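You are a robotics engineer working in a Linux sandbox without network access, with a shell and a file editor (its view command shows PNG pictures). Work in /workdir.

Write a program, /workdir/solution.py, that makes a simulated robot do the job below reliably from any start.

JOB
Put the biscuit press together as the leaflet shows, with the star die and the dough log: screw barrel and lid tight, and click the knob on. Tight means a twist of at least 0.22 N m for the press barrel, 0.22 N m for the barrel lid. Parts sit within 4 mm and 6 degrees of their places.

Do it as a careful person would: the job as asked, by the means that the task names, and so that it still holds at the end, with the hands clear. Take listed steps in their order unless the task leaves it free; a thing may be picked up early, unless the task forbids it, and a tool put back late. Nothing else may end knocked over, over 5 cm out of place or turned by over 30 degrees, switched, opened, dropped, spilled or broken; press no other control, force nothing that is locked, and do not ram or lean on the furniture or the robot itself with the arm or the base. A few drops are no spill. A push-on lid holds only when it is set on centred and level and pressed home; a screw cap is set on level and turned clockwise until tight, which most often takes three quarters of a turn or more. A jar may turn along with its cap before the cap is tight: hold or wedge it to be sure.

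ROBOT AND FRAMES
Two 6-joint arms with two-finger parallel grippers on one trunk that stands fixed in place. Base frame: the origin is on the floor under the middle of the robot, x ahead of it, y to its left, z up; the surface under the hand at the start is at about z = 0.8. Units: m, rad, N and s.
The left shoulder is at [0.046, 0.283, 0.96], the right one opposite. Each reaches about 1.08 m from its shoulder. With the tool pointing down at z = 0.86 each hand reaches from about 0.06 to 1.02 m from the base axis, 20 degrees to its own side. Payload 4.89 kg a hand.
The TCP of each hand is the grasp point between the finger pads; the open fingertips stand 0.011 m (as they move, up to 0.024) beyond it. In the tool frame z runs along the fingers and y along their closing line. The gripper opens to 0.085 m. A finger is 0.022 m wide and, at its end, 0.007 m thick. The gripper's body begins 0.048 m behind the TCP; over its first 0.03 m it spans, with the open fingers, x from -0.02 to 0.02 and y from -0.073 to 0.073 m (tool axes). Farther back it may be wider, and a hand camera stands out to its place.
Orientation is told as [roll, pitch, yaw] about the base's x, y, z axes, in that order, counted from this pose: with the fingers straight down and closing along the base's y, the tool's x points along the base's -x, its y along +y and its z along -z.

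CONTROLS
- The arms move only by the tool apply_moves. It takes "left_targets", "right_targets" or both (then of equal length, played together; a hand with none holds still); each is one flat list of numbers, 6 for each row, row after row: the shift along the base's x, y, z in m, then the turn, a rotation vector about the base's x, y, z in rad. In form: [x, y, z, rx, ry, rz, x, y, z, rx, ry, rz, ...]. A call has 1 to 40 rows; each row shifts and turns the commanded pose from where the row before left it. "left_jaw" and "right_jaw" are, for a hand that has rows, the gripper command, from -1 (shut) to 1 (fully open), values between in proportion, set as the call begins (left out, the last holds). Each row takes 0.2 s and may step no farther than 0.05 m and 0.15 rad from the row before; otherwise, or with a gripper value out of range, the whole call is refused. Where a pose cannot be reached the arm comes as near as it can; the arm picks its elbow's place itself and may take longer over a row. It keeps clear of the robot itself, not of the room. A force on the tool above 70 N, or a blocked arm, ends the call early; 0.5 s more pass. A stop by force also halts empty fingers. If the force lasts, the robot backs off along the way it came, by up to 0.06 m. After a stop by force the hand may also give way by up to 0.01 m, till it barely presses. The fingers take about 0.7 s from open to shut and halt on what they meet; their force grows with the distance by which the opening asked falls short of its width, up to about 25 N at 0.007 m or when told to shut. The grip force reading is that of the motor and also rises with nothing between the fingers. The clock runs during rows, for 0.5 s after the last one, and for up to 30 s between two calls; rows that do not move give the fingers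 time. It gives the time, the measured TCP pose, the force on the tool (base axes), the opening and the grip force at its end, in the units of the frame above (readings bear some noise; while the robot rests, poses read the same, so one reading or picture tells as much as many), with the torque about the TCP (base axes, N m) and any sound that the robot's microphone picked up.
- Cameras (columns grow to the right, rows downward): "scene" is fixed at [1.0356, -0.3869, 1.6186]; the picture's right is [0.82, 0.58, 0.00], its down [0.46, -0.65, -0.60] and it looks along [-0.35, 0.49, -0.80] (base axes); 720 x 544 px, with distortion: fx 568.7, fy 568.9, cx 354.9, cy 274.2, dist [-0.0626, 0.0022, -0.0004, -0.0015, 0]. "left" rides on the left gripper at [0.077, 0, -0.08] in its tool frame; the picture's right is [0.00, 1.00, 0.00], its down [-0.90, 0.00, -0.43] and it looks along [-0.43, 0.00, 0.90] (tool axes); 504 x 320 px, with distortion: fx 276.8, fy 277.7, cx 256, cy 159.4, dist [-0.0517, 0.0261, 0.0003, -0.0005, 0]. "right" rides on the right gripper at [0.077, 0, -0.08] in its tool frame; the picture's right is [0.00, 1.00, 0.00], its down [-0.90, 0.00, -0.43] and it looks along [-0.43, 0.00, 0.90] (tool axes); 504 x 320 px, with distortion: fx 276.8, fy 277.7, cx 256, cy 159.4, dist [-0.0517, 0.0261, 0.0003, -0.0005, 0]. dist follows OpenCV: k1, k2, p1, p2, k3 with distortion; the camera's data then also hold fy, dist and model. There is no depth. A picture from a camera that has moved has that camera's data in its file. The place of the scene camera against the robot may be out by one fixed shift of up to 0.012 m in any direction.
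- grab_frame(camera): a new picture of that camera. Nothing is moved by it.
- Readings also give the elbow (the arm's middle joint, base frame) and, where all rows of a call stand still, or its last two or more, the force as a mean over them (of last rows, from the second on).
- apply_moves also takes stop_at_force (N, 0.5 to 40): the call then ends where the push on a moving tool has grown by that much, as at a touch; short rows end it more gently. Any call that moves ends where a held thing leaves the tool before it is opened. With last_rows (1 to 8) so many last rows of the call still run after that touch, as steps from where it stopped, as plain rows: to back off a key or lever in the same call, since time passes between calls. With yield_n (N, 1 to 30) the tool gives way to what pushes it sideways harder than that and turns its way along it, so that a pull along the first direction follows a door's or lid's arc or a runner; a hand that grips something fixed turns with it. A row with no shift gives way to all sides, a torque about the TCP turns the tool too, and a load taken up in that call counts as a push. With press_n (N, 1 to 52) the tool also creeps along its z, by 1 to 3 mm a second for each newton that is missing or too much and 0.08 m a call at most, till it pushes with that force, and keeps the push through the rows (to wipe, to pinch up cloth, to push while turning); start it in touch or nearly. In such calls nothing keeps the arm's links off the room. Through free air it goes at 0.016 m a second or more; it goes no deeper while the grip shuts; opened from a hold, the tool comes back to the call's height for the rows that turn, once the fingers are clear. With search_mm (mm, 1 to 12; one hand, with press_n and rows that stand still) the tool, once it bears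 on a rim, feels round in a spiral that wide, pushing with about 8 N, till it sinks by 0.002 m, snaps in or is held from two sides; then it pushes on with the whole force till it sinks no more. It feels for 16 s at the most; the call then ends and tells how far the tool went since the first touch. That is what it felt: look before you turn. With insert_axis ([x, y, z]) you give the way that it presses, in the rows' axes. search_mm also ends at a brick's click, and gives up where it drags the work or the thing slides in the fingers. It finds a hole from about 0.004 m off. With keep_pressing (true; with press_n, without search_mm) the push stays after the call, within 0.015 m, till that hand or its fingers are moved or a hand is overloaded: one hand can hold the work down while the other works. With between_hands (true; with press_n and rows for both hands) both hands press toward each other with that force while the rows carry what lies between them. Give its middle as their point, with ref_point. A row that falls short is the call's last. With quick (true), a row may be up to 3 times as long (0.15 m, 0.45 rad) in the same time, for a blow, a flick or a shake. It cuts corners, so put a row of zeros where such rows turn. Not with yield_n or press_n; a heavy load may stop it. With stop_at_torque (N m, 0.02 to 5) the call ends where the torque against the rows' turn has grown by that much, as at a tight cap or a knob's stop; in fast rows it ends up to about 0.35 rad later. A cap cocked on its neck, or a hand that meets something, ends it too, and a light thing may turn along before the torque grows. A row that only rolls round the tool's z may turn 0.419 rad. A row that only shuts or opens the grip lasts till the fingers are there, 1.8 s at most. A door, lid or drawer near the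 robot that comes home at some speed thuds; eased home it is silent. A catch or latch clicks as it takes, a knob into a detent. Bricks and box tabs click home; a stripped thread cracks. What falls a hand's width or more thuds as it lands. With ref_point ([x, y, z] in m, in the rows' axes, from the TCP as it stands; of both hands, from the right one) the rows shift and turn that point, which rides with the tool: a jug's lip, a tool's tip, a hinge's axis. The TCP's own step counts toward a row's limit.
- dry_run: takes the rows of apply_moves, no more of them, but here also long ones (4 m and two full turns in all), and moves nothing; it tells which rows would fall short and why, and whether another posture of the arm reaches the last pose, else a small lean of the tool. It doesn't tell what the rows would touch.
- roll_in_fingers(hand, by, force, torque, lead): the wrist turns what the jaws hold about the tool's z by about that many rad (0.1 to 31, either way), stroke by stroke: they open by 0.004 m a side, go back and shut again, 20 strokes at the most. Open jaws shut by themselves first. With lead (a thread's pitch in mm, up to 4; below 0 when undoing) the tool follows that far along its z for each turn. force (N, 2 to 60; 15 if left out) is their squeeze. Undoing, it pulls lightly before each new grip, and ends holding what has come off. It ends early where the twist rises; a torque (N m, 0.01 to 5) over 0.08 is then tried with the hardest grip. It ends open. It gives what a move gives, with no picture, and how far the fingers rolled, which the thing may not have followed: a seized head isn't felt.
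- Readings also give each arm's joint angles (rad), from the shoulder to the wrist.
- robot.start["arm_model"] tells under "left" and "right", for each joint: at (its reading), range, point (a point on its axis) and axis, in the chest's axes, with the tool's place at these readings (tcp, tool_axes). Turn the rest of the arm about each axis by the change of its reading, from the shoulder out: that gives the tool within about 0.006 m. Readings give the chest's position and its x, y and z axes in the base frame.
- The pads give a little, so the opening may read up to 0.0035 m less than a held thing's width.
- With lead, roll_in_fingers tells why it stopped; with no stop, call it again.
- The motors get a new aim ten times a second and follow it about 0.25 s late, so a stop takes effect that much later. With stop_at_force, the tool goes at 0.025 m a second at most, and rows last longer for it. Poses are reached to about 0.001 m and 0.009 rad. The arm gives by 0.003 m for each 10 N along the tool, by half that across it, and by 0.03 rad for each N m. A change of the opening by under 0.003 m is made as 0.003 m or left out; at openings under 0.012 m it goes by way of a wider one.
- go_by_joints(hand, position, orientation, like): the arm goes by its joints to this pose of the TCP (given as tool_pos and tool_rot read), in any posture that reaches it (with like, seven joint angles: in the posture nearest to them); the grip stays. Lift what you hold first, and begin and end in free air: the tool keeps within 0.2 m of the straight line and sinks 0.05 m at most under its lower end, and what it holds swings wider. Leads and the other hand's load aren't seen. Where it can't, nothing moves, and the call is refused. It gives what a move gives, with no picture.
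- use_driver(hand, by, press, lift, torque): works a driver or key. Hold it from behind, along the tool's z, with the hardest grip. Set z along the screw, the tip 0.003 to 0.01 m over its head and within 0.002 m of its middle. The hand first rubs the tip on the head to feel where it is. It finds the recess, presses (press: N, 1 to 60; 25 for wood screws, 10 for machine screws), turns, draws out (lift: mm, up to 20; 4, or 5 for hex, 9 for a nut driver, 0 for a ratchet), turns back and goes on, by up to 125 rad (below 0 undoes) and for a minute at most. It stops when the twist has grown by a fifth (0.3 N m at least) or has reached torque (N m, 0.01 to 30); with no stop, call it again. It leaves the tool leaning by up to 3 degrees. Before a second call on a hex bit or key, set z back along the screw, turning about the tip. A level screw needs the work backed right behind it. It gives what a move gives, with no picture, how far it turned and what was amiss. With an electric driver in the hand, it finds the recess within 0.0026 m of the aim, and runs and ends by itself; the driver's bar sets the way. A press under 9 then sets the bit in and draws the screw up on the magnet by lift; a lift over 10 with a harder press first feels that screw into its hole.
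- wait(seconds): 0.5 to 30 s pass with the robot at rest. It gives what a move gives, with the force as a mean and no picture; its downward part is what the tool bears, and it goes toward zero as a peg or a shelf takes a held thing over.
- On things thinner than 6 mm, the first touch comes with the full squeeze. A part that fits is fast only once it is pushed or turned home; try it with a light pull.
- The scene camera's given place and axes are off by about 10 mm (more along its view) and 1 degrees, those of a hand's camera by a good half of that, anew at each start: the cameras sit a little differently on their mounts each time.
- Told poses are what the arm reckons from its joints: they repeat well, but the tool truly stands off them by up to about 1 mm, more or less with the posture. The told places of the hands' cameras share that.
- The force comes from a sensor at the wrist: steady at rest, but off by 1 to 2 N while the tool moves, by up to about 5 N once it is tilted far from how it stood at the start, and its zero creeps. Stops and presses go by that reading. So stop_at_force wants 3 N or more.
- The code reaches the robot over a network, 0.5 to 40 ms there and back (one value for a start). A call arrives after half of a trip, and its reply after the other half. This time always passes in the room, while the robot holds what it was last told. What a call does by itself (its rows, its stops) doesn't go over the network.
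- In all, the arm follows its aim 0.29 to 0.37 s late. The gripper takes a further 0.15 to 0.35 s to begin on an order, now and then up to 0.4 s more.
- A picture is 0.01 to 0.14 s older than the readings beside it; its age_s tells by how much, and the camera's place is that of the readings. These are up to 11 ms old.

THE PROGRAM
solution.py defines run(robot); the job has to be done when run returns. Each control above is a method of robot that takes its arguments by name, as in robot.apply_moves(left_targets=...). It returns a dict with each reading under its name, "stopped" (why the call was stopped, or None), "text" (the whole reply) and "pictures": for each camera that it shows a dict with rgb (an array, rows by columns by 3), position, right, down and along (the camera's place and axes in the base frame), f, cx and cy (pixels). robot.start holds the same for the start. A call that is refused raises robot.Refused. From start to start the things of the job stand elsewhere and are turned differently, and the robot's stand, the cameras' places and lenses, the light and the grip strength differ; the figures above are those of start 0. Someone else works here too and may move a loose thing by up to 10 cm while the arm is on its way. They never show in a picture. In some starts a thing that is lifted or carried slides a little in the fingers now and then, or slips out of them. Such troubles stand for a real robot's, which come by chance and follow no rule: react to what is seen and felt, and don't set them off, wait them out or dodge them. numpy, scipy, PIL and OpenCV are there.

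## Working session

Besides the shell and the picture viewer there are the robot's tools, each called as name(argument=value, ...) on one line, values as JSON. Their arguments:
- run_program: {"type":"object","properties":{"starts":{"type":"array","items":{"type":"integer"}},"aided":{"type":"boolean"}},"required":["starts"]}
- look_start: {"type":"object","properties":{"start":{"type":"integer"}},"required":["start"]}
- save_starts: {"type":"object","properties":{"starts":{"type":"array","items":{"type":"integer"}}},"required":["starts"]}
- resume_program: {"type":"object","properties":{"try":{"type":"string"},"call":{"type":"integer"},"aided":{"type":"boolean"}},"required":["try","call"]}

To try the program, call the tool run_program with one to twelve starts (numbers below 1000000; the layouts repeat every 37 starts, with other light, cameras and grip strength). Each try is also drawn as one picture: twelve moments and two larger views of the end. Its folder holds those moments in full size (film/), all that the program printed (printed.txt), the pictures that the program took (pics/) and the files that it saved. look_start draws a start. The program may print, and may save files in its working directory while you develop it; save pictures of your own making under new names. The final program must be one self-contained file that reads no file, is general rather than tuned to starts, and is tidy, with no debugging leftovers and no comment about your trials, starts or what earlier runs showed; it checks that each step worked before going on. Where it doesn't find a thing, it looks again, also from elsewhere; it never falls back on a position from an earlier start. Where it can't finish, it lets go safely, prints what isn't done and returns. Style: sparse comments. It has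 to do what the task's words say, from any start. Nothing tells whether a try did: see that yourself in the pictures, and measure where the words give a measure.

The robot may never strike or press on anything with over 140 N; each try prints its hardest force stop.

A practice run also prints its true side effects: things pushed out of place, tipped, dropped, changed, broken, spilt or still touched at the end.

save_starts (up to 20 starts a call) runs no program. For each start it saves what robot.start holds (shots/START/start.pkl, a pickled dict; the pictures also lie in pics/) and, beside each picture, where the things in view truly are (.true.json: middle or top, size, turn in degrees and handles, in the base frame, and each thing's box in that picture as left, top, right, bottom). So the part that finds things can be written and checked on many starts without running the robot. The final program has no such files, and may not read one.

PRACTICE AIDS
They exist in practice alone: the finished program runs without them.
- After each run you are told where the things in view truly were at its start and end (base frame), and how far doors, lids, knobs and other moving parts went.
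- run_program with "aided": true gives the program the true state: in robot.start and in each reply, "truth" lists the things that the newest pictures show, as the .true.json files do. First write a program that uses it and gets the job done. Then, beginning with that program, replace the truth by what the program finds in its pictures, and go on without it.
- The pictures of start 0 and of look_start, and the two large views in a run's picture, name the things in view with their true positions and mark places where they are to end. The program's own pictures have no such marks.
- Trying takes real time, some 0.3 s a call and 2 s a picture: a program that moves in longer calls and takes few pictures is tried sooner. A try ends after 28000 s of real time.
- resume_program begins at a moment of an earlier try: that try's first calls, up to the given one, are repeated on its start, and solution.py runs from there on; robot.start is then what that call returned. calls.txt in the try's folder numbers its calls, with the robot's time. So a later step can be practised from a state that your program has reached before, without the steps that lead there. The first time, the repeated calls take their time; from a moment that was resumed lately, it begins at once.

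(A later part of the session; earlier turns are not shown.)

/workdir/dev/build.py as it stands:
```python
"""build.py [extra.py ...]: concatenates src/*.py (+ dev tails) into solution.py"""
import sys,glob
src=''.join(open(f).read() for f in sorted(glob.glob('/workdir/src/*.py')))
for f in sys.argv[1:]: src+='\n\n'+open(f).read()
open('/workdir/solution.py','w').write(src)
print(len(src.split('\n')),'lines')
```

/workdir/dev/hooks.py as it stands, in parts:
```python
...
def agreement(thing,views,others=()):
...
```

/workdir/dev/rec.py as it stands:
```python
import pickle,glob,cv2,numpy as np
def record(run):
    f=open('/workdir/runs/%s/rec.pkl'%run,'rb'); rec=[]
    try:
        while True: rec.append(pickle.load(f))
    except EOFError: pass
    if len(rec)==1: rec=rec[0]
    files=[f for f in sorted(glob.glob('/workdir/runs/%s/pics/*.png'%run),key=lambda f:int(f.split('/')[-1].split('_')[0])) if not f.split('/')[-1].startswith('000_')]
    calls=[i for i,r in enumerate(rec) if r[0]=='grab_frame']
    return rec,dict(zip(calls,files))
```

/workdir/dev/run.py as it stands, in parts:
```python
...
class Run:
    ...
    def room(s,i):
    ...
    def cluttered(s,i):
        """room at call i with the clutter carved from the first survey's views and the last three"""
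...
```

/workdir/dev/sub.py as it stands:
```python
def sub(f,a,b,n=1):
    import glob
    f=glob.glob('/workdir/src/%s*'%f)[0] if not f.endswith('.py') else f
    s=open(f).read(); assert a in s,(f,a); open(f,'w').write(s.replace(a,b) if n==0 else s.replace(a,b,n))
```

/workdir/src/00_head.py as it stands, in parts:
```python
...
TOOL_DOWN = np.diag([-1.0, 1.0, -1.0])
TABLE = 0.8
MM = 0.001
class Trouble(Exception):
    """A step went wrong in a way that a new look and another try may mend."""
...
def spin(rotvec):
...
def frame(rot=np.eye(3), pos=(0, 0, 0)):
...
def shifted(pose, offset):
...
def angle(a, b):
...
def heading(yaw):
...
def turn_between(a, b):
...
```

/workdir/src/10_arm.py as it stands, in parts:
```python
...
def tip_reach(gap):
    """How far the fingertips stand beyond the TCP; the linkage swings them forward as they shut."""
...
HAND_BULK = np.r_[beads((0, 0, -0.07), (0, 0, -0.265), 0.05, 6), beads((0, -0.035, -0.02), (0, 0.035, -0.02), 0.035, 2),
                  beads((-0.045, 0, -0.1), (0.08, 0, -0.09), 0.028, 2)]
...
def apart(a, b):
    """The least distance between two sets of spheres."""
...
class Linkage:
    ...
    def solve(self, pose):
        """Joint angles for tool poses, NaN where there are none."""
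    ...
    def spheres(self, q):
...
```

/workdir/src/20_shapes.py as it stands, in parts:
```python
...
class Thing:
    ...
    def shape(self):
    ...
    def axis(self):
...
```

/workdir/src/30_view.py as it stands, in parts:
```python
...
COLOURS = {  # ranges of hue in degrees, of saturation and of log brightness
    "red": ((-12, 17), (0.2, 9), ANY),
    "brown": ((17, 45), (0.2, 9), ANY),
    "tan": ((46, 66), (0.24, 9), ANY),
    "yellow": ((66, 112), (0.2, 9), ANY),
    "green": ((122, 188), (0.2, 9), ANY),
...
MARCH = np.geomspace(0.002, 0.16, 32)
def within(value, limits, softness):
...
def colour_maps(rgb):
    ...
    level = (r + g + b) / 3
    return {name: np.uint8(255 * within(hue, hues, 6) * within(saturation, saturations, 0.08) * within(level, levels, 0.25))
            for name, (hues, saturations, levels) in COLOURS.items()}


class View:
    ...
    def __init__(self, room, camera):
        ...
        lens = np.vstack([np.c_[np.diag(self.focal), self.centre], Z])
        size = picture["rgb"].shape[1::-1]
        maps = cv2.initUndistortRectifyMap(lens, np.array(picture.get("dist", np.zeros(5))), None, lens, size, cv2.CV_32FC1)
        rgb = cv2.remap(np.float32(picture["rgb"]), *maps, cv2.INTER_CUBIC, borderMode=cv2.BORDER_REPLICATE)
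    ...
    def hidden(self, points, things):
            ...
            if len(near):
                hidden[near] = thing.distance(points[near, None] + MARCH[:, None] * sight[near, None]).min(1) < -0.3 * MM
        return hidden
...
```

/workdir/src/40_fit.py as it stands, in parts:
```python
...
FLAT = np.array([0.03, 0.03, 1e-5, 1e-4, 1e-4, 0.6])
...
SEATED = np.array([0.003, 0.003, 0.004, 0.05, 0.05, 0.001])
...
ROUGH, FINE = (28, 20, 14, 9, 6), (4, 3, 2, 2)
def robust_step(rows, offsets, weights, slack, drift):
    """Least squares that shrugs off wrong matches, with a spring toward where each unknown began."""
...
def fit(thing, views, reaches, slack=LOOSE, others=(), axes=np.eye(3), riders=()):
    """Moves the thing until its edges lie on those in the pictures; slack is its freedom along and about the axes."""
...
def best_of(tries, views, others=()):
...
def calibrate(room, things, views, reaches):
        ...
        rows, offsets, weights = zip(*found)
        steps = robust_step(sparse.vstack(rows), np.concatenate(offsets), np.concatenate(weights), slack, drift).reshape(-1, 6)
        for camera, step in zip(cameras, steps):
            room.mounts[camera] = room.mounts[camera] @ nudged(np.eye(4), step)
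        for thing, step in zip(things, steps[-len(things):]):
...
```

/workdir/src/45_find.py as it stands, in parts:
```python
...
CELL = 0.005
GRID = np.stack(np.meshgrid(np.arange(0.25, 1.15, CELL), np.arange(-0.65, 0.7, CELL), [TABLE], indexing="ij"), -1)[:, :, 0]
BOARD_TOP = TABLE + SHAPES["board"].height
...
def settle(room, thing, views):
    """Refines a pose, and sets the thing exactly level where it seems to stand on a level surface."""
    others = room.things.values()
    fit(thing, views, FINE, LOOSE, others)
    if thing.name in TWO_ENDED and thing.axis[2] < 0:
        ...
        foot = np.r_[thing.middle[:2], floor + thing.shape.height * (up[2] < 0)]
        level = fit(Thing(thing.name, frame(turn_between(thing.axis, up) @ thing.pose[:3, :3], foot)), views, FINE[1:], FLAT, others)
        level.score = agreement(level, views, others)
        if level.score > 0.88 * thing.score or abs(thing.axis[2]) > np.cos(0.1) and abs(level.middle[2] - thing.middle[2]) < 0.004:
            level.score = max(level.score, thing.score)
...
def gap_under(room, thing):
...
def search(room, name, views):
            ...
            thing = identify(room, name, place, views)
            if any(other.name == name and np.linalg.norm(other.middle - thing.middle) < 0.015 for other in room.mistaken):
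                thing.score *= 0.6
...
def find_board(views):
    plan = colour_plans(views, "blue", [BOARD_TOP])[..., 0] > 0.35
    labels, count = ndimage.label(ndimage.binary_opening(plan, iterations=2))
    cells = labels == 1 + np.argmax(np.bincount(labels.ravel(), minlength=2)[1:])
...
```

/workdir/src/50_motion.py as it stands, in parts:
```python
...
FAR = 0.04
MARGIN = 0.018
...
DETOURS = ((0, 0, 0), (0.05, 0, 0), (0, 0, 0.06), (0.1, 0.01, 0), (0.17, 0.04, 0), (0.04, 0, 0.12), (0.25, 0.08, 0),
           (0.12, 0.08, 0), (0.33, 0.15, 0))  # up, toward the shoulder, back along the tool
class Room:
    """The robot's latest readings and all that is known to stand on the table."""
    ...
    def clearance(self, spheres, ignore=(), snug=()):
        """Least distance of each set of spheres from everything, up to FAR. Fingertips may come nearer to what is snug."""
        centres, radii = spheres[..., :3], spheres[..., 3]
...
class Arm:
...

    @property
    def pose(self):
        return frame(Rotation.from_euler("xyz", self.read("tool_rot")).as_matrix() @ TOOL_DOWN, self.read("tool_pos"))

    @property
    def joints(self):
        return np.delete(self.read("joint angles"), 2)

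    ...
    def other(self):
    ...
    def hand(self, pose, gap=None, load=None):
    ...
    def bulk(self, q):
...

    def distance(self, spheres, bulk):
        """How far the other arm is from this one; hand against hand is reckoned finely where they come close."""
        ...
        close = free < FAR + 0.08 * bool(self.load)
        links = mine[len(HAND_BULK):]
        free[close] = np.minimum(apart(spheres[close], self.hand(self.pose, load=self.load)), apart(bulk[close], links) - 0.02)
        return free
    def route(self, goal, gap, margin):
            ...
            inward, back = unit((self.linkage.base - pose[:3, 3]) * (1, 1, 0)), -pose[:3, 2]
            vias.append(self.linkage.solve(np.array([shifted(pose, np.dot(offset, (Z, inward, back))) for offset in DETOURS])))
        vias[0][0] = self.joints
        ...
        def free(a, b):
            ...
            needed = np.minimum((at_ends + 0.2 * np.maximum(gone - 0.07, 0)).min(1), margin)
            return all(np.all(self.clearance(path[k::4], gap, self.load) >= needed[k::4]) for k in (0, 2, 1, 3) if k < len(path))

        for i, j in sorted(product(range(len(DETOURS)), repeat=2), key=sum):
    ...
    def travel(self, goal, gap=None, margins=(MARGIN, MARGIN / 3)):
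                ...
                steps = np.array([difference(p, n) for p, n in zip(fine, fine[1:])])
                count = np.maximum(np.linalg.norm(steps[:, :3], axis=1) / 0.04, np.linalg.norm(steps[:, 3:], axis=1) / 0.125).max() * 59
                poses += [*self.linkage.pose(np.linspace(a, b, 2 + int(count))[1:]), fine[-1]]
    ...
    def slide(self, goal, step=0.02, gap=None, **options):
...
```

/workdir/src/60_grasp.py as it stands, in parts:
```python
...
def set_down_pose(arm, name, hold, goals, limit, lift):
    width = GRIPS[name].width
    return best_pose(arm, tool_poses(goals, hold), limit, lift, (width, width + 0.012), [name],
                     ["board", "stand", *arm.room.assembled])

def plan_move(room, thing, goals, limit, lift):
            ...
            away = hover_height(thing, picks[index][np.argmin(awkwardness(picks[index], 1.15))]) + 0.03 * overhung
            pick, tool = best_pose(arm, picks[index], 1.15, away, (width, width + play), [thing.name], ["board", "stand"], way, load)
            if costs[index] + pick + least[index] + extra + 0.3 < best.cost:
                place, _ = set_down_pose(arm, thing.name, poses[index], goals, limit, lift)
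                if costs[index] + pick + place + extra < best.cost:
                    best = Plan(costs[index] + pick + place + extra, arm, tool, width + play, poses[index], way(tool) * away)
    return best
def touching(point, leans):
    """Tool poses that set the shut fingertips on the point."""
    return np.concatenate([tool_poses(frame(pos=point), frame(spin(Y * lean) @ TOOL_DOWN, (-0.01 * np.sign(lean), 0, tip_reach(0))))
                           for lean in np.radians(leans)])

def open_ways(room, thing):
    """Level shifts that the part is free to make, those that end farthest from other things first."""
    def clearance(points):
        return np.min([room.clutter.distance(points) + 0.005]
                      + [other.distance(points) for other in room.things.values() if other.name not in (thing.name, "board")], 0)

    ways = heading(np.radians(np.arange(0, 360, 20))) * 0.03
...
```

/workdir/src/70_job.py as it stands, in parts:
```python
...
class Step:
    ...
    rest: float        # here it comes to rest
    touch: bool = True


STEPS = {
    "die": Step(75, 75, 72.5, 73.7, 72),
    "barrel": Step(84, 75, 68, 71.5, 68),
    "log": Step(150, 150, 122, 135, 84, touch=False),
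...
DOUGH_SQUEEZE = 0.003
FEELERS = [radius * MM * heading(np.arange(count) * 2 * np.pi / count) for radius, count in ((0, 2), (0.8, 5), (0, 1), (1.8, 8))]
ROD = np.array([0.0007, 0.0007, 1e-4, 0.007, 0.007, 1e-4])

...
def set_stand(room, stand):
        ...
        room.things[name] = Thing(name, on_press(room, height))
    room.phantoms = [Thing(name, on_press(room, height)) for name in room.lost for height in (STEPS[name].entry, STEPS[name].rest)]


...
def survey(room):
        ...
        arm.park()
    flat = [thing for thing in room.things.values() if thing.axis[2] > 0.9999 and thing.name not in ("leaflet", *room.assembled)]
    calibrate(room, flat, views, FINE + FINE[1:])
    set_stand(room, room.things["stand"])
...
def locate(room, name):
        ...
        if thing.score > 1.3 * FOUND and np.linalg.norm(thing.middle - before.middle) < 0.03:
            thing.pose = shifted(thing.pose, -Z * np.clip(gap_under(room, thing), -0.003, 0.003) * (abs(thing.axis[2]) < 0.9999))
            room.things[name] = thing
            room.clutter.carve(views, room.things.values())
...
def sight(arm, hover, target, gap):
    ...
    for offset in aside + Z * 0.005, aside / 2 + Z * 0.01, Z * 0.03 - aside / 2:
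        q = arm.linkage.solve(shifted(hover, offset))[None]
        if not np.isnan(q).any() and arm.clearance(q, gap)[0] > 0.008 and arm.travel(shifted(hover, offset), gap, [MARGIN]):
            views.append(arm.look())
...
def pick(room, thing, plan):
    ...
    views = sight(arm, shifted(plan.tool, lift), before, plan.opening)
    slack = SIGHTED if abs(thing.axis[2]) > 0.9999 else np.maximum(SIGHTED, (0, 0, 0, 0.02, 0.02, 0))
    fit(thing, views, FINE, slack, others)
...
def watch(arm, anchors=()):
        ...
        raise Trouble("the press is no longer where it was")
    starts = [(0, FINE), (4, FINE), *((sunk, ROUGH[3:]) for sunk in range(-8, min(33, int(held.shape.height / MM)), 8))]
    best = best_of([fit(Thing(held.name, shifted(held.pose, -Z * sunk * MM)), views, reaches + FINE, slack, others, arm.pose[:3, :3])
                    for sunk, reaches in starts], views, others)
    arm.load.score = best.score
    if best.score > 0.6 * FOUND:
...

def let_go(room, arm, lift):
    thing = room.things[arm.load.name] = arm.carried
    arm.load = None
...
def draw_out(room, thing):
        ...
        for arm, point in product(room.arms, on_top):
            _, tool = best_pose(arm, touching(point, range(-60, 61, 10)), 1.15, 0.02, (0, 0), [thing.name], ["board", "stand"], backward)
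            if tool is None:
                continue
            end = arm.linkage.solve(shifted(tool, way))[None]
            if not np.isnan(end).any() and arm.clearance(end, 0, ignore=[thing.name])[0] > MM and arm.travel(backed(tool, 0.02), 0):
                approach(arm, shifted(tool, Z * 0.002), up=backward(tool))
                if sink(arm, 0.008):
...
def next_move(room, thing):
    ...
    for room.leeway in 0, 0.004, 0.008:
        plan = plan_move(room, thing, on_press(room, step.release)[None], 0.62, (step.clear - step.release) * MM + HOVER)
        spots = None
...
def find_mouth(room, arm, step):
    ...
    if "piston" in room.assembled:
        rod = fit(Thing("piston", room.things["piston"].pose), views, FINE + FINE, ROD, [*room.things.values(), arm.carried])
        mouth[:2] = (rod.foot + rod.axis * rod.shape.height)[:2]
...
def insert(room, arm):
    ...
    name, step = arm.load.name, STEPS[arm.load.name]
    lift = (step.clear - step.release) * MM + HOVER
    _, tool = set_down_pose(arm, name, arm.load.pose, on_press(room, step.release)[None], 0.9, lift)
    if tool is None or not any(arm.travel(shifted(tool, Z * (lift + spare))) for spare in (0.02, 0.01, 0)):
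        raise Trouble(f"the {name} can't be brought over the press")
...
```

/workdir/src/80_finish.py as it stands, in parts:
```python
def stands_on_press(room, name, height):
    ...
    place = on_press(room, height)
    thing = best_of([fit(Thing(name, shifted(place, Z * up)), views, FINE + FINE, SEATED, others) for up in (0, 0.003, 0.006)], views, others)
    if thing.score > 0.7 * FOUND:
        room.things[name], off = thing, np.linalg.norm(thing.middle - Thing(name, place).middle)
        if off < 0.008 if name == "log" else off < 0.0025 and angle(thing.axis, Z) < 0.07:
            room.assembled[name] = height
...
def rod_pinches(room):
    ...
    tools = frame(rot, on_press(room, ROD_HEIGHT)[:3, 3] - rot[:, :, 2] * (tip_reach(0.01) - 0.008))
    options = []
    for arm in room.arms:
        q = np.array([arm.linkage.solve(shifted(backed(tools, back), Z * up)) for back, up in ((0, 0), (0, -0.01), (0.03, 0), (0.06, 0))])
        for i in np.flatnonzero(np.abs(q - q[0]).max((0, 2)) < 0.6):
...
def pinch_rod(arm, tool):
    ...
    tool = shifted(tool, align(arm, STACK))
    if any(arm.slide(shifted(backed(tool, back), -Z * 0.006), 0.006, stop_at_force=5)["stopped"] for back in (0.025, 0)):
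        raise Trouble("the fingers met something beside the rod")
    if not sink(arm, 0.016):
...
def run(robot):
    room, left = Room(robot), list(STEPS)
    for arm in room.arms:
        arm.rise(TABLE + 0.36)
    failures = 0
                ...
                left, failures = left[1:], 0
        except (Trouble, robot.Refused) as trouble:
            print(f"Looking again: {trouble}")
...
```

```bash
cd /workdir; cp -r src /tmp/src_before_tidy; cd dev; python3 - <<'E'
from sub import sub
sub('30','''    return {name: np.uint8(255 * within(hue, hues, 6) * within(saturation, saturations, 0.08) * within(level, levels, 0.25))
            for name, (hues, saturations, levels) in COLOURS.items()}''','''    return {name: np.uint8(255 * within(hue, hues, 6) * within(saturation, spans, 0.08) * within(level, levels, 0.25))
            for name, (hues, spans, levels) in COLOURS.items()}''')
sub('30','''        size = picture["rgb"].shape[1::-1]
        maps = cv2.initUndistortRectifyMap(lens, np.array(picture.get("dist", np.zeros(5))), None, lens, size, cv2.CV_32FC1)''','''        size, distortion = picture["rgb"].shape[1::-1], np.array(picture.get("dist", np.zeros(5)))
        maps = cv2.initUndistortRectifyMap(lens, distortion, None, lens, size, cv2.CV_32FC1)''')
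sub('30','''                hidden[near] = thing.distance(points[near, None] + MARCH[:, None] * sight[near, None]).min(1) < -0.3 * MM''','''                rays = points[near, None] + MARCH[:, None] * sight[near, None]
                hidden[near] = thing.distance(rays).min(1) < -0.3 * MM''')
sub('40','''        steps = robust_step(sparse.vstack(rows), np.concatenate(offsets), np.concatenate(weights), slack, drift).reshape(-1, 6)
''','''        steps = robust_step(sparse.vstack(rows), np.concatenate(offsets), np.concatenate(weights), slack, drift)
        steps = steps.reshape(-1, 6)
''')
sub('45','''GRID = np.stack(np.meshgrid(np.arange(0.25, 1.15, CELL), np.arange(-0.65, 0.7, CELL), [TABLE], indexing="ij"), -1)[:, :, 0]''','''GRID = np.array([[(x, y, TABLE) for y in np.arange(-0.65, 0.7, CELL)] for x in np.arange(0.25, 1.15, CELL)])''')
sub('45','''        level = fit(Thing(thing.name, frame(turn_between(thing.axis, up) @ thing.pose[:3, :3], foot)), views, FINE[1:], FLAT, others)
        level.score = agreement(level, views, others)
        if level.score > 0.88 * thing.score or abs(thing.axis[2]) > np.cos(0.1) and abs(level.middle[2] - thing.middle[2]) < 0.004:''','''        level = Thing(thing.name, frame(turn_between(thing.axis, up) @ thing.pose[:3, :3], foot))
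        level.score = agreement(fit(level, views, FINE[1:], FLAT, others), views, others)
        alike = abs(thing.axis[2]) > np.cos(0.1) and abs(level.middle[2] - thing.middle[2]) < 0.004
        if alike or level.score > 0.88 * thing.score:''')
sub('45','''            if any(other.name == name and np.linalg.norm(other.middle - thing.middle) < 0.015 for other in room.mistaken):''','''            if any(old.name == name and np.linalg.norm(old.middle - thing.middle) < 0.015 for old in room.mistaken):''')
sub('45','labels, count = ndimage.label','labels, _ = ndimage.label')
sub('50','"""Least distance of each set of spheres from everything, up to FAR. Fingertips may come nearer to what is snug."""','"""Least distance of each set of spheres from everything, up to FAR; fingertips may come near what is snug."""')
sub('50','''        links = mine[len(HAND_BULK):]
        free[close] = np.minimum(apart(spheres[close], self.hand(self.pose, load=self.load)), apart(bulk[close], links) - 0.02)''','''        hand, links = self.hand(self.pose, load=self.load), mine[len(HAND_BULK):]
        free[close] = np.minimum(apart(spheres[close], hand), apart(bulk[close], links) - 0.02)''')
sub('50','''vias.append(self.linkage.solve(np.array([shifted(pose, np.dot(offset, (Z, inward, back))) for offset in DETOURS])))''','''vias.append(self.linkage.solve(shifted(pose, np.dot(DETOURS, (Z, inward, back)))))''')
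sub('50','''            return all(np.all(self.clearance(path[k::4], gap, self.load) >= needed[k::4]) for k in (0, 2, 1, 3) if k < len(path))''','''            return all(np.all(self.clearance(path[k::4], gap, self.load) >= needed[k::4])
                       for k in (0, 2, 1, 3) if k < len(path))''')
sub('50','''                count = np.maximum(np.linalg.norm(steps[:, :3], axis=1) / 0.04, np.linalg.norm(steps[:, 3:], axis=1) / 0.125).max() * 59''','''                count = (np.linalg.norm(steps.reshape(-1, 2, 3), axis=-1) / (0.04, 0.125)).max() * len(steps)''')
sub('60','''            pick, tool = best_pose(arm, picks[index], 1.15, away, (width, width + play), [thing.name], ["board", "stand"], way, load)''','''            gaps = width, width + play
            pick, tool = best_pose(arm, picks[index], 1.15, away, gaps, [thing.name], GROUND, way, load)''')
sub('60','''                if costs[index] + pick + place + extra < best.cost:
                    best = Plan(costs[index] + pick + place + extra, arm, tool, width + play, poses[index], way(tool) * away)''','''                cost = costs[index] + pick + place + extra
                if cost < best.cost:
                    best = Plan(cost, arm, tool, width + play, poses[index], way(tool) * away)''')
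sub('60','''    return best_pose(arm, tool_poses(goals, hold), limit, lift, (width, width + 0.012), [name],
                     ["board", "stand", *arm.room.assembled])''','''    snug = [*GROUND, *arm.room.assembled]
    return best_pose(arm, tool_poses(goals, hold), limit, lift, (width, width + 0.012), [name], snug)''')
sub('60','SPINS = ','GROUND = ("board", "stand")\nSPINS = ')
sub('60','''    return np.concatenate([tool_poses(frame(pos=point), frame(spin(Y * lean) @ TOOL_DOWN, (-0.01 * np.sign(lean), 0, tip_reach(0))))
                           for lean in np.radians(leans)])''','''    tips = [frame(spin(Y * lean) @ TOOL_DOWN, (-0.01 * np.sign(lean), 0, tip_reach(0))) for lean in np.radians(leans)]
    return np.concatenate([tool_poses(frame(pos=point), tip) for tip in tips])''')
sub('60','''    def clearance(points):
        return np.min([room.clutter.distance(points) + 0.005]
                      + [other.distance(points) for other in room.things.values() if other.name not in (thing.name, "board")], 0)
''','''    others = [other for other in room.things.values() if other.name not in (thing.name, "board")]

    def clearance(points):
        return np.min([room.clutter.distance(points) + 0.005, *(other.distance(points) for other in others)], 0)
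''')
sub('70','''FEELERS = [radius * MM * heading(np.arange(count) * 2 * np.pi / count) for radius, count in ((0, 2), (0.8, 5), (0, 1), (1.8, 8))]''','''FEELERS = [radius * MM * heading(np.arange(count) * 2 * np.pi / count)
           for radius, count in ((0, 2), (0.8, 5), (0, 1), (1.8, 8))]''')
sub('70','''    room.phantoms = [Thing(name, on_press(room, height)) for name in room.lost for height in (STEPS[name].entry, STEPS[name].rest)]''','''    room.phantoms = [Thing(name, on_press(room, height))
                     for name in room.lost for height in (STEPS[name].entry, STEPS[name].rest)]''')
sub('20','''    @property
    def middle(self):
        return self.foot +''','''    @property
    def level(self):
        return abs(self.axis[2]) > 0.9999

    @property
    def middle(self):
        return self.foot +''')
sub('70','''    flat = [thing for thing in room.things.values() if thing.axis[2] > 0.9999 and thing.name not in ("leaflet", *room.assembled)]
''','''    flat = [thing for name, thing in room.things.items()
            if thing.level and thing.axis[2] > 0 and name not in ("leaflet", *room.assembled)]
''')
sub('70','''            thing.pose = shifted(thing.pose, -Z * np.clip(gap_under(room, thing), -0.003, 0.003) * (abs(thing.axis[2]) < 0.9999))
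''','''            if not thing.level:
                thing.pose = shifted(thing.pose, -Z * np.clip(gap_under(room, thing), -0.003, 0.003))
''')
sub('70','SIGHTED if abs(thing.axis[2]) > 0.9999 else','SIGHTED if thing.level else')
sub('70','''        q = arm.linkage.solve(shifted(hover, offset))[None]
        if not np.isnan(q).any() and arm.clearance(q, gap)[0] > 0.008 and arm.travel(shifted(hover, offset), gap, [MARGIN]):''','''        pose = shifted(hover, offset)
        if arm.clearance_at(pose, gap) > 0.008 and arm.travel(pose, gap, [MARGIN]):''')
sub('50','''    def distance(self, spheres, bulk):''','''    def clearance_at(self, pose, gap, ignore=()):
        q = self.linkage.solve(pose)
        return -np.inf if np.isnan(q).any() else self.clearance(q[None], gap, ignore=ignore)[0]

    def distance(self, spheres, bulk):''')
sub('70','''    starts = [(0, FINE), (4, FINE), *((sunk, ROUGH[3:]) for sunk in range(-8, min(33, int(held.shape.height / MM)), 8))]
    best = best_of([fit(Thing(held.name, shifted(held.pose, -Z * sunk * MM)), views, reaches + FINE, slack, others, arm.pose[:3, :3])
                    for sunk, reaches in starts], views, others)
''','''    slides = [(0, FINE), (4, FINE), *((mm, ROUGH[3:]) for mm in range(-8, min(33, int(held.shape.height / MM)), 8))]
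    tries = [(Thing(held.name, shifted(held.pose, -Z * mm * MM)), reaches + FINE) for mm, reaches in slides]
    best = best_of([fit(guess, views, reaches, slack, others, arm.pose[:3, :3]) for guess, reaches in tries], views, others)
''')
sub('70','''    best = best_of([fit(guess, views, reaches, slack, others, arm.pose[:3, :3]) for guess, reaches in tries], views, others)
''','''    tries = [fit(guess, views, reaches, slack, others, arm.pose[:3, :3]) for guess, reaches in tries]
    best = best_of(tries, views, others)
''')
sub('70','''            _, tool = best_pose(arm, touching(point, range(-60, 61, 10)), 1.15, 0.02, (0, 0), [thing.name], ["board", "stand"], backward)
            if tool is None:
                continue
            end = arm.linkage.solve(shifted(tool, way))[None]
            if not np.isnan(end).any() and arm.clearance(end, 0, ignore=[thing.name])[0] > MM and arm.travel(backed(tool, 0.02), 0):
''','''            tools = touching(point, range(-60, 61, 10))
            _, tool = best_pose(arm, tools, 1.15, 0.02, (0, 0), [thing.name], GROUND, backward)
            if tool is None:
                continue
            if arm.clearance_at(shifted(tool, way), 0, [thing.name]) > MM and arm.travel(backed(tool, 0.02), 0):
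''')
sub('70','''        plan = plan_move(room, thing, on_press(room, step.release)[None], 0.62, (step.clear - step.release) * MM + HOVER)''','''        plan = plan_move(room, thing, on_press(room, step.release)[None], 0.62, step.lift)''')
sub('70','''    lift = (step.clear - step.release) * MM + HOVER
    _, tool = set_down_pose(arm, name, arm.load.pose, on_press(room, step.release)[None], 0.9, lift)
    if tool is None or not any(arm.travel(shifted(tool, Z * (lift + spare))) for spare in (0.02, 0.01, 0)):''','''    _, tool = set_down_pose(arm, name, arm.load.pose, on_press(room, step.release)[None], 0.9, step.lift)
    if tool is None or not any(arm.travel(shifted(tool, Z * (step.lift + spare))) for spare in (0.02, 0.01, 0)):''')
sub('70','let_go(room, arm, lift)\n                return','let_go(room, arm, step.lift)\n                return')
sub('70','''    touch: bool = True
''','''    touch: bool = True

    @property
    def lift(self):
        return (self.clear - self.release) * MM + HOVER
''')
sub('70','''        rod = fit(Thing("piston", room.things["piston"].pose), views, FINE + FINE, ROD, [*room.things.values(), arm.carried])''','''        rod = Thing("piston", room.things["piston"].pose)
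        fit(rod, views, FINE + FINE, ROD, [*room.things.values(), arm.carried])''')
sub('80','''    others = room.things.values()
    set_stand(room, fit(room.things["stand"], views, FINE + FINE, FLAT, others, riders=[room.things[n] for n in room.assembled]))''','''    others, riders = room.things.values(), [room.things[each] for each in room.assembled]
    set_stand(room, fit(room.things["stand"], views, FINE + FINE, FLAT, others, riders=riders))''')
sub('80','''    thing = best_of([fit(Thing(name, shifted(place, Z * up)), views, FINE + FINE, SEATED, others) for up in (0, 0.003, 0.006)], views, others)
''','''    tries = [fit(Thing(name, shifted(place, Z * up)), views, FINE + FINE, SEATED, others) for up in (0, 0.003, 0.006)]
    thing = best_of(tries, views, others)
''')
sub('80','''        if off < 0.008 if name == "log" else off < 0.0025 and angle(thing.axis, Z) < 0.07:''','''        if off < 0.0025 and angle(thing.axis, Z) < 0.07 or name == "log" and off < 0.008:''')
sub('80','''    options = []
    for arm in room.arms:
        q = np.array([arm.linkage.solve(shifted(backed(tools, back), Z * up)) for back, up in ((0, 0), (0, -0.01), (0.03, 0), (0.06, 0))])''','''    stations = np.array([tools, shifted(tools, -Z * 0.01), backed(tools, 0.03), backed(tools, 0.06)])
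    options = []
    for arm in room.arms:
        q = arm.linkage.solve(stations)''')
sub('80','''    if any(arm.slide(shifted(backed(tool, back), -Z * 0.006), 0.006, stop_at_force=5)["stopped"] for back in (0.025, 0)):
        raise Trouble("the fingers met something beside the rod")''','''    for back in 0.025, 0:
        if arm.slide(shifted(backed(tool, back), -Z * 0.006), 0.006, stop_at_force=5)["stopped"]:
            raise Trouble("the fingers met something beside the rod")''')
sub('80','''    room, left = Room(robot), list(STEPS)
''','''    room, left = Room(robot), list(STEPS)
    setbacks = Trouble, robot.Refused, ValueError, LookupError
''')
sub('80','except (Trouble, robot.Refused) as trouble','except setbacks as trouble',0)
E
awk 'length>120 {print FILENAME":"FNR}' ../src/*.py; python3 build.py hooks.py; python3 - <<'E'
from run import *
old=np.stack(np.meshgrid(np.arange(0.25, 1.15, CELL), np.arange(-0.65, 0.7, CELL), [TABLE], indexing="ij"), -1)[:, :, 0]
print(np.array_equal(old,GRID))
R=Run('033_start37'); room=R.cluttered(len(R.rec)-40); print(list(room.assembled)); print(len(rod_pinches(room)))
E
```

```text
1918 lines
True
['die', 'barrel', 'log', 'piston', 'lid', 'collar']
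22
```

run_program(starts=[72,76,69,52,53,44,45,48,59,68])

```text
start 72: the program ran to its end; ended at 1540 s after 541 calls; force stops 0; side effects: none; picture: runs/034_start72/film.png
truly, at the start (base frame, m): biscuit press stand middle [0.71, 0.02, 0.849], turned 90.0 degrees; star die middle [0.793, -0.205, 0.816], turned 22.0 degrees; chilled dough log middle [0.718, -0.112, 0.837], turned 82.0 degrees; press piston middle [0.757, 0.229, 0.849], turned -29.0 degrees; stop collar middle [0.851, -0.111, 0.82], turned 2.0 degrees; press barrel middle [0.658, 0.176, 0.842], turned -81.0 degrees; barrel lid middle [0.785, 0.13, 0.82], turned 90.0 degrees; press knob middle [0.928, 0.01, 0.814], turned -174.0 degrees; flower die middle [0.655, -0.16, 0.818], turned 90.0 degrees; weighing scale middle [0.562, -0.4, 0.858], turned -90.0 degrees; press leaflet middle [0.478, 0.004, 0.933], turned 90.0 degrees; dough block middle [0.525, 0.309, 0.811]; dough block middle [0.429, 0.292, 0.811]; ribbon die middle [0.8, -0.095, 0.818], turned 90.0 degrees; rough dough lump middle [0.43, 0.375, 0.814]; dough ball middle [0.628, 0.393, 0.817]
truly, at the end (base frame, m): biscuit press stand middle [0.709, 0.02, 0.849], turned 87.0 degrees; press piston middle [0.71, 0.02, 0.983], turned -39.0 degrees; stop collar middle [0.71, 0.021, 0.976], turned 31.0 degrees; press barrel middle [0.709, 0.02, 0.918], turned 85.0 degrees; barrel lid middle [0.709, 0.02, 0.959], turned 145.0 degrees; press knob middle [0.71, 0.02, 1.024], turned -154.0 degrees; scale tare key middle [0.434, -0.44, 0.865], slid to -0.0 (shut 0.0, open 0.002); scale power key middle [0.434, -0.491, 0.865], slid to -0.0 (shut 0.0, open 0.002); dough ball middle [0.447, 0.459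, 0.819]; rough dough lump middle [0.43, 0.375, 0.814]; weighing scale middle [0.562, -0.4, 0.858], turned -90.0 degrees
truly, parts that move: scale tare key slides from 0 (shut) to 2 (open) mm: -0 at the start, -0 to -0 on the way, -0 at the end; scale power key slides from 0 (shut) to 2 (open) mm: -0 at the start, -0 to -0 on the way, -0 at the end
The press is put together.

start 76: the program ran to its end; ended at 1442 s after 511 calls; force stops 0; side effects: none; picture: runs/034_start76/film.png
truly, at the start (base frame, m): biscuit press stand middle [0.71, 0.12, 0.849], turned 90.0 degrees; star die middle [0.794, -0.106, 0.816], turned -107.0 degrees; chilled dough log middle [0.875, -0.078, 0.837], turned 71.0 degrees; press piston middle [0.74, 0.305, 0.849], turned 90.0 degrees; stop collar middle [0.869, -0.003, 0.82], turned 149.0 degrees; press barrel middle [0.647, 0.274, 0.842], turned -50.0 degrees; barrel lid middle [0.823, 0.32, 0.82], turned 65.0 degrees; press knob middle [0.854, 0.199, 0.826], turned 4.0 degrees; flower die middle [0.655, -0.06, 0.818], turned 90.0 degrees; weighing scale middle [0.562, -0.3, 0.858], turned -90.0 degrees; press leaflet middle [0.475, 0.11, 0.933], turned 90.0 degrees; ribbon die middle [0.8, 0.005, 0.818], turned 90.0 degrees; dough block middle [0.43, 0.392, 0.811]; dough block middle [0.525, 0.409, 0.811]; small blue board middle [0.74, 0.12, 0.806], turned 90.0 degrees; wooden biscuit press middle [0.835, -0.355, 0.843], turned -90.0 degrees
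truly, at the end (base frame, m): biscuit press stand middle [0.71, 0.12, 0.849], turned 88.0 degrees; press piston middle [0.71, 0.12, 0.983], turned 77.0 degrees; stop collar middle [0.71, 0.12, 0.976], turned 164.0 degrees; press barrel middle [0.71, 0.12, 0.918], turned -38.0 degrees; barrel lid middle [0.71, 0.12, 0.959], turned 44.0 degrees; press knob middle [0.71, 0.12, 1.024], turned -6.0 degrees; scale power key middle [0.434, -0.391, 0.865], slid to -0.0 (shut 0.0, open 0.002); scale tare key middle [0.434, -0.34, 0.865], slid to -0.0 (shut 0.0, open 0.002); rough dough lump middle [0.43, 0.475, 0.814]; dough block middle [0.43, 0.392, 0.811]; dough ball middle [0.447, 0.559, 0.819]
truly, parts that move: scale power key slides from 0 (shut) to 2 (open) mm: -0 at the start, -0 to -0 on the way, -0 at the end; scale tare key slides from 0 (shut) to 2 (open) mm: -0 at the start, -0 to -0 on the way, -0 at the end
The press is put together.

start 69: the program ran to its end; ended at 1565 s after 548 calls; force stops 0; side effects: none; picture: runs/034_start69/film.png
truly, at the start (base frame, m): biscuit press stand middle [0.66, -0.08, 0.849], turned 90.0 degrees; star die middle [0.685, -0.26, 0.818], turned 90.0 degrees; chilled dough log middle [0.869, -0.21, 0.82], turned -90.0 degrees; press piston middle [0.762, 0.089, 0.849], turned -125.0 degrees; stop collar middle [0.826, -0.104, 0.82], turned 60.0 degrees; press barrel middle [0.621, 0.083, 0.842], turned -73.0 degrees; barrel lid middle [0.751, 0.194, 0.808], turned -16.0 degrees; press knob middle [0.784, -0.049, 0.826], turned -149.0 degrees; press leaflet middle [0.436, -0.094, 0.933], turned 91.0 degrees; flower die middle [0.605, -0.26, 0.818], turned 90.0 degrees; dough block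 middle [0.475, 0.209, 0.811]; dough ball middle [0.578, 0.293, 0.817]; dough ball middle [0.653, 0.205, 0.82]; dough ball middle [0.647, 0.283, 0.82]; dough block middle [0.379, 0.192, 0.811]; ribbon die middle [0.75, -0.195, 0.818], turned 90.0 degrees
truly, at the end (base frame, m): biscuit press stand middle [0.66, -0.08, 0.849], turned 88.0 degrees; press piston middle [0.661, -0.08, 0.983], turned -137.0 degrees; stop collar middle [0.661, -0.08, 0.976], turned 64.0 degrees; press barrel middle [0.66, -0.08, 0.918], turned 54.0 degrees; barrel lid middle [0.66, -0.08, 0.959], turned -42.0 degrees; press knob middle [0.661, -0.08, 1.024], turned -156.0 degrees; scale tare key middle [0.384, -0.54, 0.865], slid to -0.0 (shut 0.0, open 0.002); scale power key middle [0.384, -0.591, 0.865], slid to -0.0 (shut 0.0, open 0.002); weighing scale middle [0.512, -0.5, 0.858], turned -90.0 degrees; dough ball middle [0.385, 0.43, 0.818]; dough ball middle [0.381, 0.512, 0.818]; dough ball middle [0.456, 0.417, 0.818]; dough ball middle [0.397, 0.359, 0.819]; dough ball middle [0.463, 0.504, 0.819]
truly, parts that move: scale tare key slides from 0 (shut) to 2 (open) mm: -0 at the start, -0 to -0 on the way, -0 at the end; scale power key slides from 0 (shut) to 2 (open) mm: -0 at the start, -0 to -0 on the way, -0 at the end
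The press is put together.

start 52: the program ran to its end; ended at 1454 s after 487 calls; force stops 0; side effects: none; picture: runs/034_start52/film.png
truly, at the start (base frame, m): biscuit press stand middle [0.71, -0.03, 0.849], turned 90.0 degrees; star die middle [0.842, -0.261, 0.814], turned 77.0 degrees; chilled dough log middle [0.828, -0.043, 0.837], turned -146.0 degrees; press piston middle [0.618, 0.174, 0.849], turned -77.0 degrees; stop collar middle [0.705, -0.153, 0.82], turned -168.0 degrees; press barrel middle [0.665, 0.105, 0.856], turned 90.0 degrees; barrel lid middle [0.785, 0.08, 0.82], turned 90.0 degrees; press knob middle [0.83, 0.15, 0.826], turned 90.0 degrees; press leaflet middle [0.475, -0.04, 0.933], turned 90.0 degrees; flower die middle [0.655, -0.21, 0.818], turned 90.0 degrees; dough block middle [0.524, 0.259, 0.811]; dough ball middle [0.703, 0.255, 0.82]; dough ball middle [0.628, 0.343, 0.817]; dough ball middle [0.697, 0.333, 0.82]; dough block middle [0.429, 0.242, 0.811]; dough ball middle [0.529, 0.403, 0.819]
truly, at the end (base frame, m): biscuit press stand middle [0.71, -0.03, 0.849], turned 89.0 degrees; press piston middle [0.709, -0.03, 0.983], turned -104.0 degrees; stop collar middle [0.709, -0.03, 0.976], turned 165.0 degrees; press barrel middle [0.71, -0.03, 0.918], turned 82.0 degrees; barrel lid middle [0.71, -0.03, 0.959], turned 57.0 degrees; press knob middle [0.709, -0.03, 1.024], turned 65.0 degrees; scale tare key middle [0.434, -0.49, 0.865], slid to -0.0 (shut 0.0, open 0.002); scale power key middle [0.434, -0.541, 0.865], slid to -0.0 (shut 0.0, open 0.002); dough ball middle [0.435, 0.48, 0.818]; dough ball middle [0.447, 0.409, 0.819]; dough ball middle [0.431, 0.562, 0.818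]; weighing scale middle [0.562, -0.45, 0.858], turned -90.0 degrees; dough ball middle [0.506, 0.468, 0.818]
truly, parts that move: scale tare key slides from 0 (shut) to 2 (open) mm: -0 at the start, -0 to -0 on the way, -0 at the end; scale power key slides from 0 (shut) to 2 (open) mm: -0 at the start, -0 to -0 on the way, -0 at the end
The press is put together.

start 53: the program ran to its end; ended at 3173 s after 1087 calls; force stops 0; side effects: bp knob on the floor; picture: runs/034_start53/film.png
truly, at the start (base frame, m): biscuit press stand middle [0.835, -0.046, 0.849], turned -178.0 degrees; star die middle [0.695, -0.1, 0.818], turned -74.0 degrees; chilled dough log middle [0.807, -0.226, 0.837], turned -171.0 degrees; press piston middle [0.821, 0.188, 0.849], turned -147.0 degrees; stop collar middle [0.877, -0.236, 0.82], turned 155.0 degrees; press barrel middle [0.706, 0.145, 0.842], turned -135.0 degrees; barrel lid middle [0.832, 0.101, 0.82], turned -176.0 degrees; press knob middle [0.923, 0.086, 0.826], turned 66.0 degrees; weighing scale middle [0.612, -0.45, 0.858], turned -90.0 degrees; scale tare key middle [0.484, -0.49, 0.865], slid to -0.0 (shut 0.0, open 0.002); press leaflet middle [0.525, -0.04, 0.933], turned 90.0 degrees; scale power key middle [0.484, -0.541, 0.865], slid to -0.0 (shut 0.0, open 0.002); flower die middle [0.735, -0.212, 0.818], turned 92.0 degrees; dough block middle [0.479, 0.242, 0.811]; dough block middle [0.575, 0.259, 0.811]; wooden biscuit press middle [0.885, -0.505, 0.843], turned -90.0 degrees
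truly, at the end (base frame, m): biscuit press stand middle [0.835, -0.046, 0.849], turned 180.0 degrees; press piston middle [0.836, -0.046, 0.983], turned -163.0 degrees; stop collar middle [0.836, -0.046, 0.976], turned 166.0 degrees; press barrel middle [0.835, -0.046, 0.918], turned 106.0 degrees; barrel lid middle [0.835, -0.046, 0.959], turned 166.0 degrees; scale tare key middle [0.484, -0.49, 0.865], slid to -0.0 (shut 0.0, open 0.002); scale power key middle [0.484, -0.541, 0.865], slid to -0.0 (shut 0.0, open 0.002); dough ball middle [0.485, 0.48, 0.818]; dough ball middle [0.497, 0.409, 0.819]
truly, parts that move: scale tare key slides from 0 (shut) to 2 (open) mm: -0 at the start, -0 to -0 on the way, -0 at the end; scale power key slides from 0 (shut) to 2 (open) mm: -0 at the start, -0 to -0 on the way, -0 at the end
Looking again: the die has slipped out of the fingers
Looking again: the log has slipped out of the fingers
Looking again: the left arm was stopped on its way: stopped in row 1 (right hand): the held thing left the tool; the commanded pose is now the measured one
Looking again: the knob has slipped out of the fingers
Looking again: the knob did not click
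Looking again: the knob did not click
Looking again: the knob did not click
Looking again: the knob did not click
Not done: knob

start 44: the program ran to its end; ended at 1545 s after 560 calls; force stops 0; side effects: none; picture: runs/034_start44/film.png
truly, at the start (base frame, m): biscuit press stand middle [0.645, -0.037, 0.849], turned 106.0 degrees; star die middle [0.715, -0.269, 0.818], turned -145.0 degrees; chilled dough log middle [0.771, -0.135, 0.837], turned 92.0 degrees; press piston middle [0.768, 0.164, 0.842], turned -12.0 degrees; stop collar middle [0.808, -0.295, 0.82], turned 90.0 degrees; press barrel middle [0.58, 0.111, 0.842], turned 3.0 degrees; barrel lid middle [0.777, 0.02, 0.82], turned 157.0 degrees; press knob middle [0.864, -0.104, 0.814], turned 58.0 degrees; press leaflet middle [0.433, -0.093, 0.933], turned 92.0 degrees; dough ball middle [0.653, 0.205, 0.82]; dough block middle [0.475, 0.209, 0.811]; flower die middle [0.605, -0.26, 0.818], turned 90.0 degrees; dough ball middle [0.578, 0.293, 0.817]; dough ball middle [0.647, 0.283, 0.82]; dough block middle [0.379, 0.192, 0.811]; weighing scale middle [0.512, -0.5, 0.858], turned -90.0 degrees
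truly, at the end (base frame, m): biscuit press stand middle [0.646, -0.036, 0.849], turned 102.0 degrees; press piston middle [0.647, -0.036, 0.983], turned 47.0 degrees; stop collar middle [0.647, -0.036, 0.976], turned 104.0 degrees; press barrel middle [0.646, -0.036, 0.918], turned 2.0 degrees; barrel lid middle [0.646, -0.036, 0.959], turned 151.0 degrees; press knob middle [0.647, -0.036, 1.024], turned 52.0 degrees; scale tare key middle [0.384, -0.54, 0.865], slid to -0.0 (shut 0.0, open 0.002); scale power key middle [0.384, -0.591, 0.865], slid to -0.0 (shut 0.0, open 0.002); weighing scale middle [0.512, -0.5, 0.858], turned -90.0 degrees
truly, parts that move: scale tare key slides from 0 (shut) to 2 (open) mm: -0 at the start, -0 to -0 on the way, -0 at the end; scale power key slides from 0 (shut) to 2 (open) mm: -0 at the start, -0 to -0 on the way, -0 at the end
The press is put together.

start 45: the program ran to its end; ended at 1634 s after 575 calls; force stops 0; side effects: none; picture: runs/034_start45/film.png
truly, at the start (base frame, m): biscuit press stand middle [0.715, -0.078, 0.849], turned 91.0 degrees; star die middle [0.83, -0.293, 0.818], turned 95.0 degrees; chilled dough log middle [0.624, -0.101, 0.837], turned 97.0 degrees; press piston middle [0.735, 0.204, 0.813], turned 175.0 degrees; stop collar middle [0.85, -0.14, 0.82], turned -7.0 degrees; press barrel middle [0.63, 0.104, 0.842], turned -71.0 degrees; barrel lid middle [0.735, 0.063, 0.82], turned 31.0 degrees; press knob middle [0.904, 0.157, 0.814], turned 117.0 degrees; weighing scale middle [0.562, -0.5, 0.858], turned -90.0 degrees; flower die middle [0.664, -0.259, 0.818], turned 91.0 degrees; dough block middle [0.525, 0.209, 0.811]; dough block middle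 [0.429, 0.192, 0.811]; press leaflet middle [0.475, -0.09, 0.933], turned 90.0 degrees; dough ball middle [0.703, 0.205, 0.82]; dough ball middle [0.628, 0.293, 0.817]; rough dough lump middle [0.43, 0.275, 0.814]
truly, at the end (base frame, m): biscuit press stand middle [0.716, -0.078, 0.849], turned 87.0 degrees; press piston middle [0.715, -0.078, 0.983], turned -86.0 degrees; stop collar middle [0.715, -0.078, 0.976], turned -4.0 degrees; press barrel middle [0.716, -0.078, 0.918], turned -90.0 degrees; barrel lid middle [0.716, -0.078, 0.959], turned 45.0 degrees; press knob middle [0.715, -0.078, 1.024], turned 71.0 degrees; scale tare key middle [0.434, -0.54, 0.865], slid to -0.0 (shut 0.0, open 0.002); scale power key middle [0.434, -0.591, 0.865], slid to -0.0 (shut 0.0, open 0.002); dough ball middle [0.435, 0.43, 0.818]; dough ball middle [0.447, 0.359, 0.819]; weighing scale middle [0.562, -0.5, 0.858], turned -90.0 degrees; dough ball middle [0.506, 0.417, 0.818]
truly, parts that move: scale tare key slides from 0 (shut) to 2 (open) mm: -0 at the start, -0 to -0 on the way, -0 at the end; scale power key slides from 0 (shut) to 2 (open) mm: -0 at the start, -0 to -0 on the way, -0 at the end
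The press is put together.

start 48: the program ran to its end; ended at 1704 s after 600 calls; force stops 0; side effects: none; picture: runs/034_start48/film.png
truly, at the start (base frame, m): biscuit press stand middle [0.69, 0.018, 0.849], turned -80.0 degrees; star die middle [0.685, -0.16, 0.818], turned 90.0 degrees; chilled dough log middle [0.818, -0.143, 0.837], turned -107.0 degrees; press piston middle [0.711, 0.27, 0.837], turned -159.0 degrees; stop collar middle [0.566, -0.047, 0.82], turned -18.0 degrees; press barrel middle [0.613, 0.176, 0.842], turned 75.0 degrees; barrel lid middle [0.694, 0.139, 0.82], turned -78.0 degrees; press knob middle [0.852, -0.022, 0.814], turned -145.0 degrees; weighing scale middle [0.512, -0.4, 0.858], turned -90.0 degrees; flower die middle [0.605, -0.16, 0.818], turned 90.0 degrees; press leaflet middle [0.425, 0.01, 0.933], turned 90.0 degrees; dough block middle [0.475, 0.309, 0.811]; dough ball middle [0.653, 0.305, 0.82]; ribbon die middle [0.75, -0.095, 0.818], turned 90.0 degrees; wooden biscuit press middle [0.785, -0.455, 0.843], turned -90.0 degrees; dough ball middle [0.578, 0.393, 0.817]
truly, at the end (base frame, m): biscuit press stand middle [0.69, 0.018, 0.849], turned -85.0 degrees; press piston middle [0.69, 0.019, 0.983], turned -150.0 degrees; stop collar middle [0.69, 0.018, 0.976], turned 2.0 degrees; press barrel middle [0.69, 0.018, 0.918], turned 41.0 degrees; barrel lid middle [0.69, 0.018, 0.959], turned -27.0 degrees; press knob middle [0.69, 0.019, 1.024], turned -123.0 degrees; scale tare key middle [0.384, -0.44, 0.865], slid to -0.0 (shut 0.0, open 0.002); scale power key middle [0.384, -0.491, 0.865], slid to -0.0 (shut 0.0, open 0.002); dough ball middle [0.397, 0.459, 0.819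]; weighing scale middle [0.512, -0.4, 0.858], turned -90.0 degrees; dough ball middle [0.385, 0.53, 0.818]; rough dough lump middle [0.38, 0.375, 0.814]; dough ball middle [0.456, 0.517, 0.818]; dough ball middle [0.479, 0.453, 0.819]; dough ball middle [0.381, 0.612, 0.818]
truly, parts that move: scale tare key slides from 0 (shut) to 2 (open) mm: -0 at the start, -0 to -0 on the way, -0 at the end; scale power key slides from 0 (shut) to 2 (open) mm: -0 at the start, -0 to -0 on the way, -0 at the end
Looking again: the barrel has slipped out of the fingers
The press is put together.

start 59: the program ran to its end; ended at 1664 s after 576 calls; force stops 0; side effects: none; picture: runs/034_start59/film.png
truly, at the start (base frame, m): biscuit press stand middle [0.76, 0.02, 0.849], turned 90.0 degrees; star die middle [0.785, -0.16, 0.818], turned 90.0 degrees; chilled dough log middle [0.764, -0.09, 0.837], turned 177.0 degrees; press piston middle [0.695, 0.264, 0.842], turned 98.0 degrees; stop collar middle [0.908, -0.212, 0.814], turned 174.0 degrees; press barrel middle [0.872, 0.215, 0.841], turned 73.0 degrees; barrel lid middle [0.857, 0.301, 0.808], turned -152.0 degrees; press knob middle [0.972, 0.198, 0.814], turned 55.0 degrees; press leaflet middle [0.525, 0.01, 0.933], turned 90.0 degrees; dough block middle [0.479, 0.292, 0.811]; dough block middle [0.575, 0.309, 0.811]; scale tare key middle [0.484, -0.44, 0.865], slid to -0.0 (shut 0.0, open 0.002); weighing scale middle [0.612, -0.4, 0.858], turned -90.0 degrees; rough dough lump middle [0.48, 0.375, 0.814]; flower die middle [0.705, -0.16, 0.818], turned 90.0 degrees; scale power key middle [0.484, -0.491, 0.865], slid to -0.0 (shut 0.0, open 0.002)
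truly, at the end (base frame, m): biscuit press stand middle [0.76, 0.02, 0.849], turned 89.0 degrees; press piston middle [0.76, 0.021, 0.983], turned -9.0 degrees; stop collar middle [0.76, 0.021, 0.976], turned -112.0 degrees; press barrel middle [0.76, 0.02, 0.918], turned 56.0 degrees; barrel lid middle [0.76, 0.02, 0.959], turned -162.0 degrees; press knob middle [0.76, 0.021, 1.024], turned 54.0 degrees; scale tare key middle [0.484, -0.44, 0.865], slid to -0.0 (shut 0.0, open 0.002); scale power key middle [0.484, -0.491, 0.865], slid to -0.0 (shut 0.0, open 0.002); dough ball middle [0.497, 0.459, 0.819]; dough ball middle [0.485, 0.53, 0.818]
truly, parts that move: scale tare key slides from 0 (shut) to 2 (open) mm: -0 at the start, -0 to -0 on the way, -0 at the end; scale power key slides from 0 (shut) to 2 (open) mm: -0 at the start, -0 to -0 on the way, -0 at the end
Looking again: the barrel has slipped out of the fingers
The press is put together.

start 68: the program ran to its end; ended at 1589 s after 570 calls; force stops 0; side effects: none; picture: runs/034_start68/film.png
truly, at the start (base frame, m): biscuit press stand middle [0.71, -0.08, 0.849], turned 90.0 degrees; star die middle [0.735, -0.26, 0.818], turned 90.0 degrees; chilled dough log middle [0.826, -0.341, 0.819], turned -179.0 degrees; press piston middle [0.815, 0.194, 0.837], turned 142.0 degrees; stop collar middle [0.814, -0.115, 0.82], turned -134.0 degrees; press barrel middle [0.656, 0.123, 0.842], turned -22.0 degrees; barrel lid middle [0.767, 0.116, 0.82], turned -174.0 degrees; press knob middle [0.868, 0.086, 0.826], turned 0.0 degrees; weighing scale middle [0.562, -0.5, 0.858], turned -90.0 degrees; dough ball middle [0.628, 0.293, 0.817]; dough ball middle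 [0.703, 0.205, 0.82]; dough ball middle [0.697, 0.283, 0.82]; dough block middle [0.524, 0.209, 0.811]; dough ball middle [0.529, 0.353, 0.819]; scale tare key middle [0.434, -0.54, 0.865], slid to -0.0 (shut 0.0, open 0.002); dough ball middle [0.672, 0.365, 0.819]
truly, at the end (base frame, m): biscuit press stand middle [0.712, -0.08, 0.849], turned 84.0 degrees; press piston middle [0.712, -0.081, 0.983], turned 110.0 degrees; stop collar middle [0.712, -0.08, 0.976], turned -145.0 degrees; press barrel middle [0.712, -0.08, 0.918], turned 2.0 degrees; barrel lid middle [0.712, -0.08, 0.959], turned 166.0 degrees; press knob middle [0.712, -0.081, 1.024], turned -20.0 degrees; scale tare key middle [0.434, -0.54, 0.865], slid to -0.0 (shut 0.0, open 0.002); scale power key middle [0.434, -0.591, 0.865], slid to -0.0 (shut 0.0, open 0.002); dough ball middle [0.431, 0.512, 0.818]; dough ball middle [0.435, 0.43, 0.818]; dough ball middle [0.447, 0.359, 0.819]; weighing scale middle [0.562, -0.5, 0.858], turned -90.0 degrees; dough ball middle [0.506, 0.418, 0.818]
truly, parts that move: scale tare key slides from 0 (shut) to 2 (open) mm: -0 at the start, -0 to -0 on the way, -0 at the end; scale power key slides from 0 (shut) to 2 (open) mm: -0 at the start, -0 to -0 on the way, -0 at the end
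The press is put together.
```

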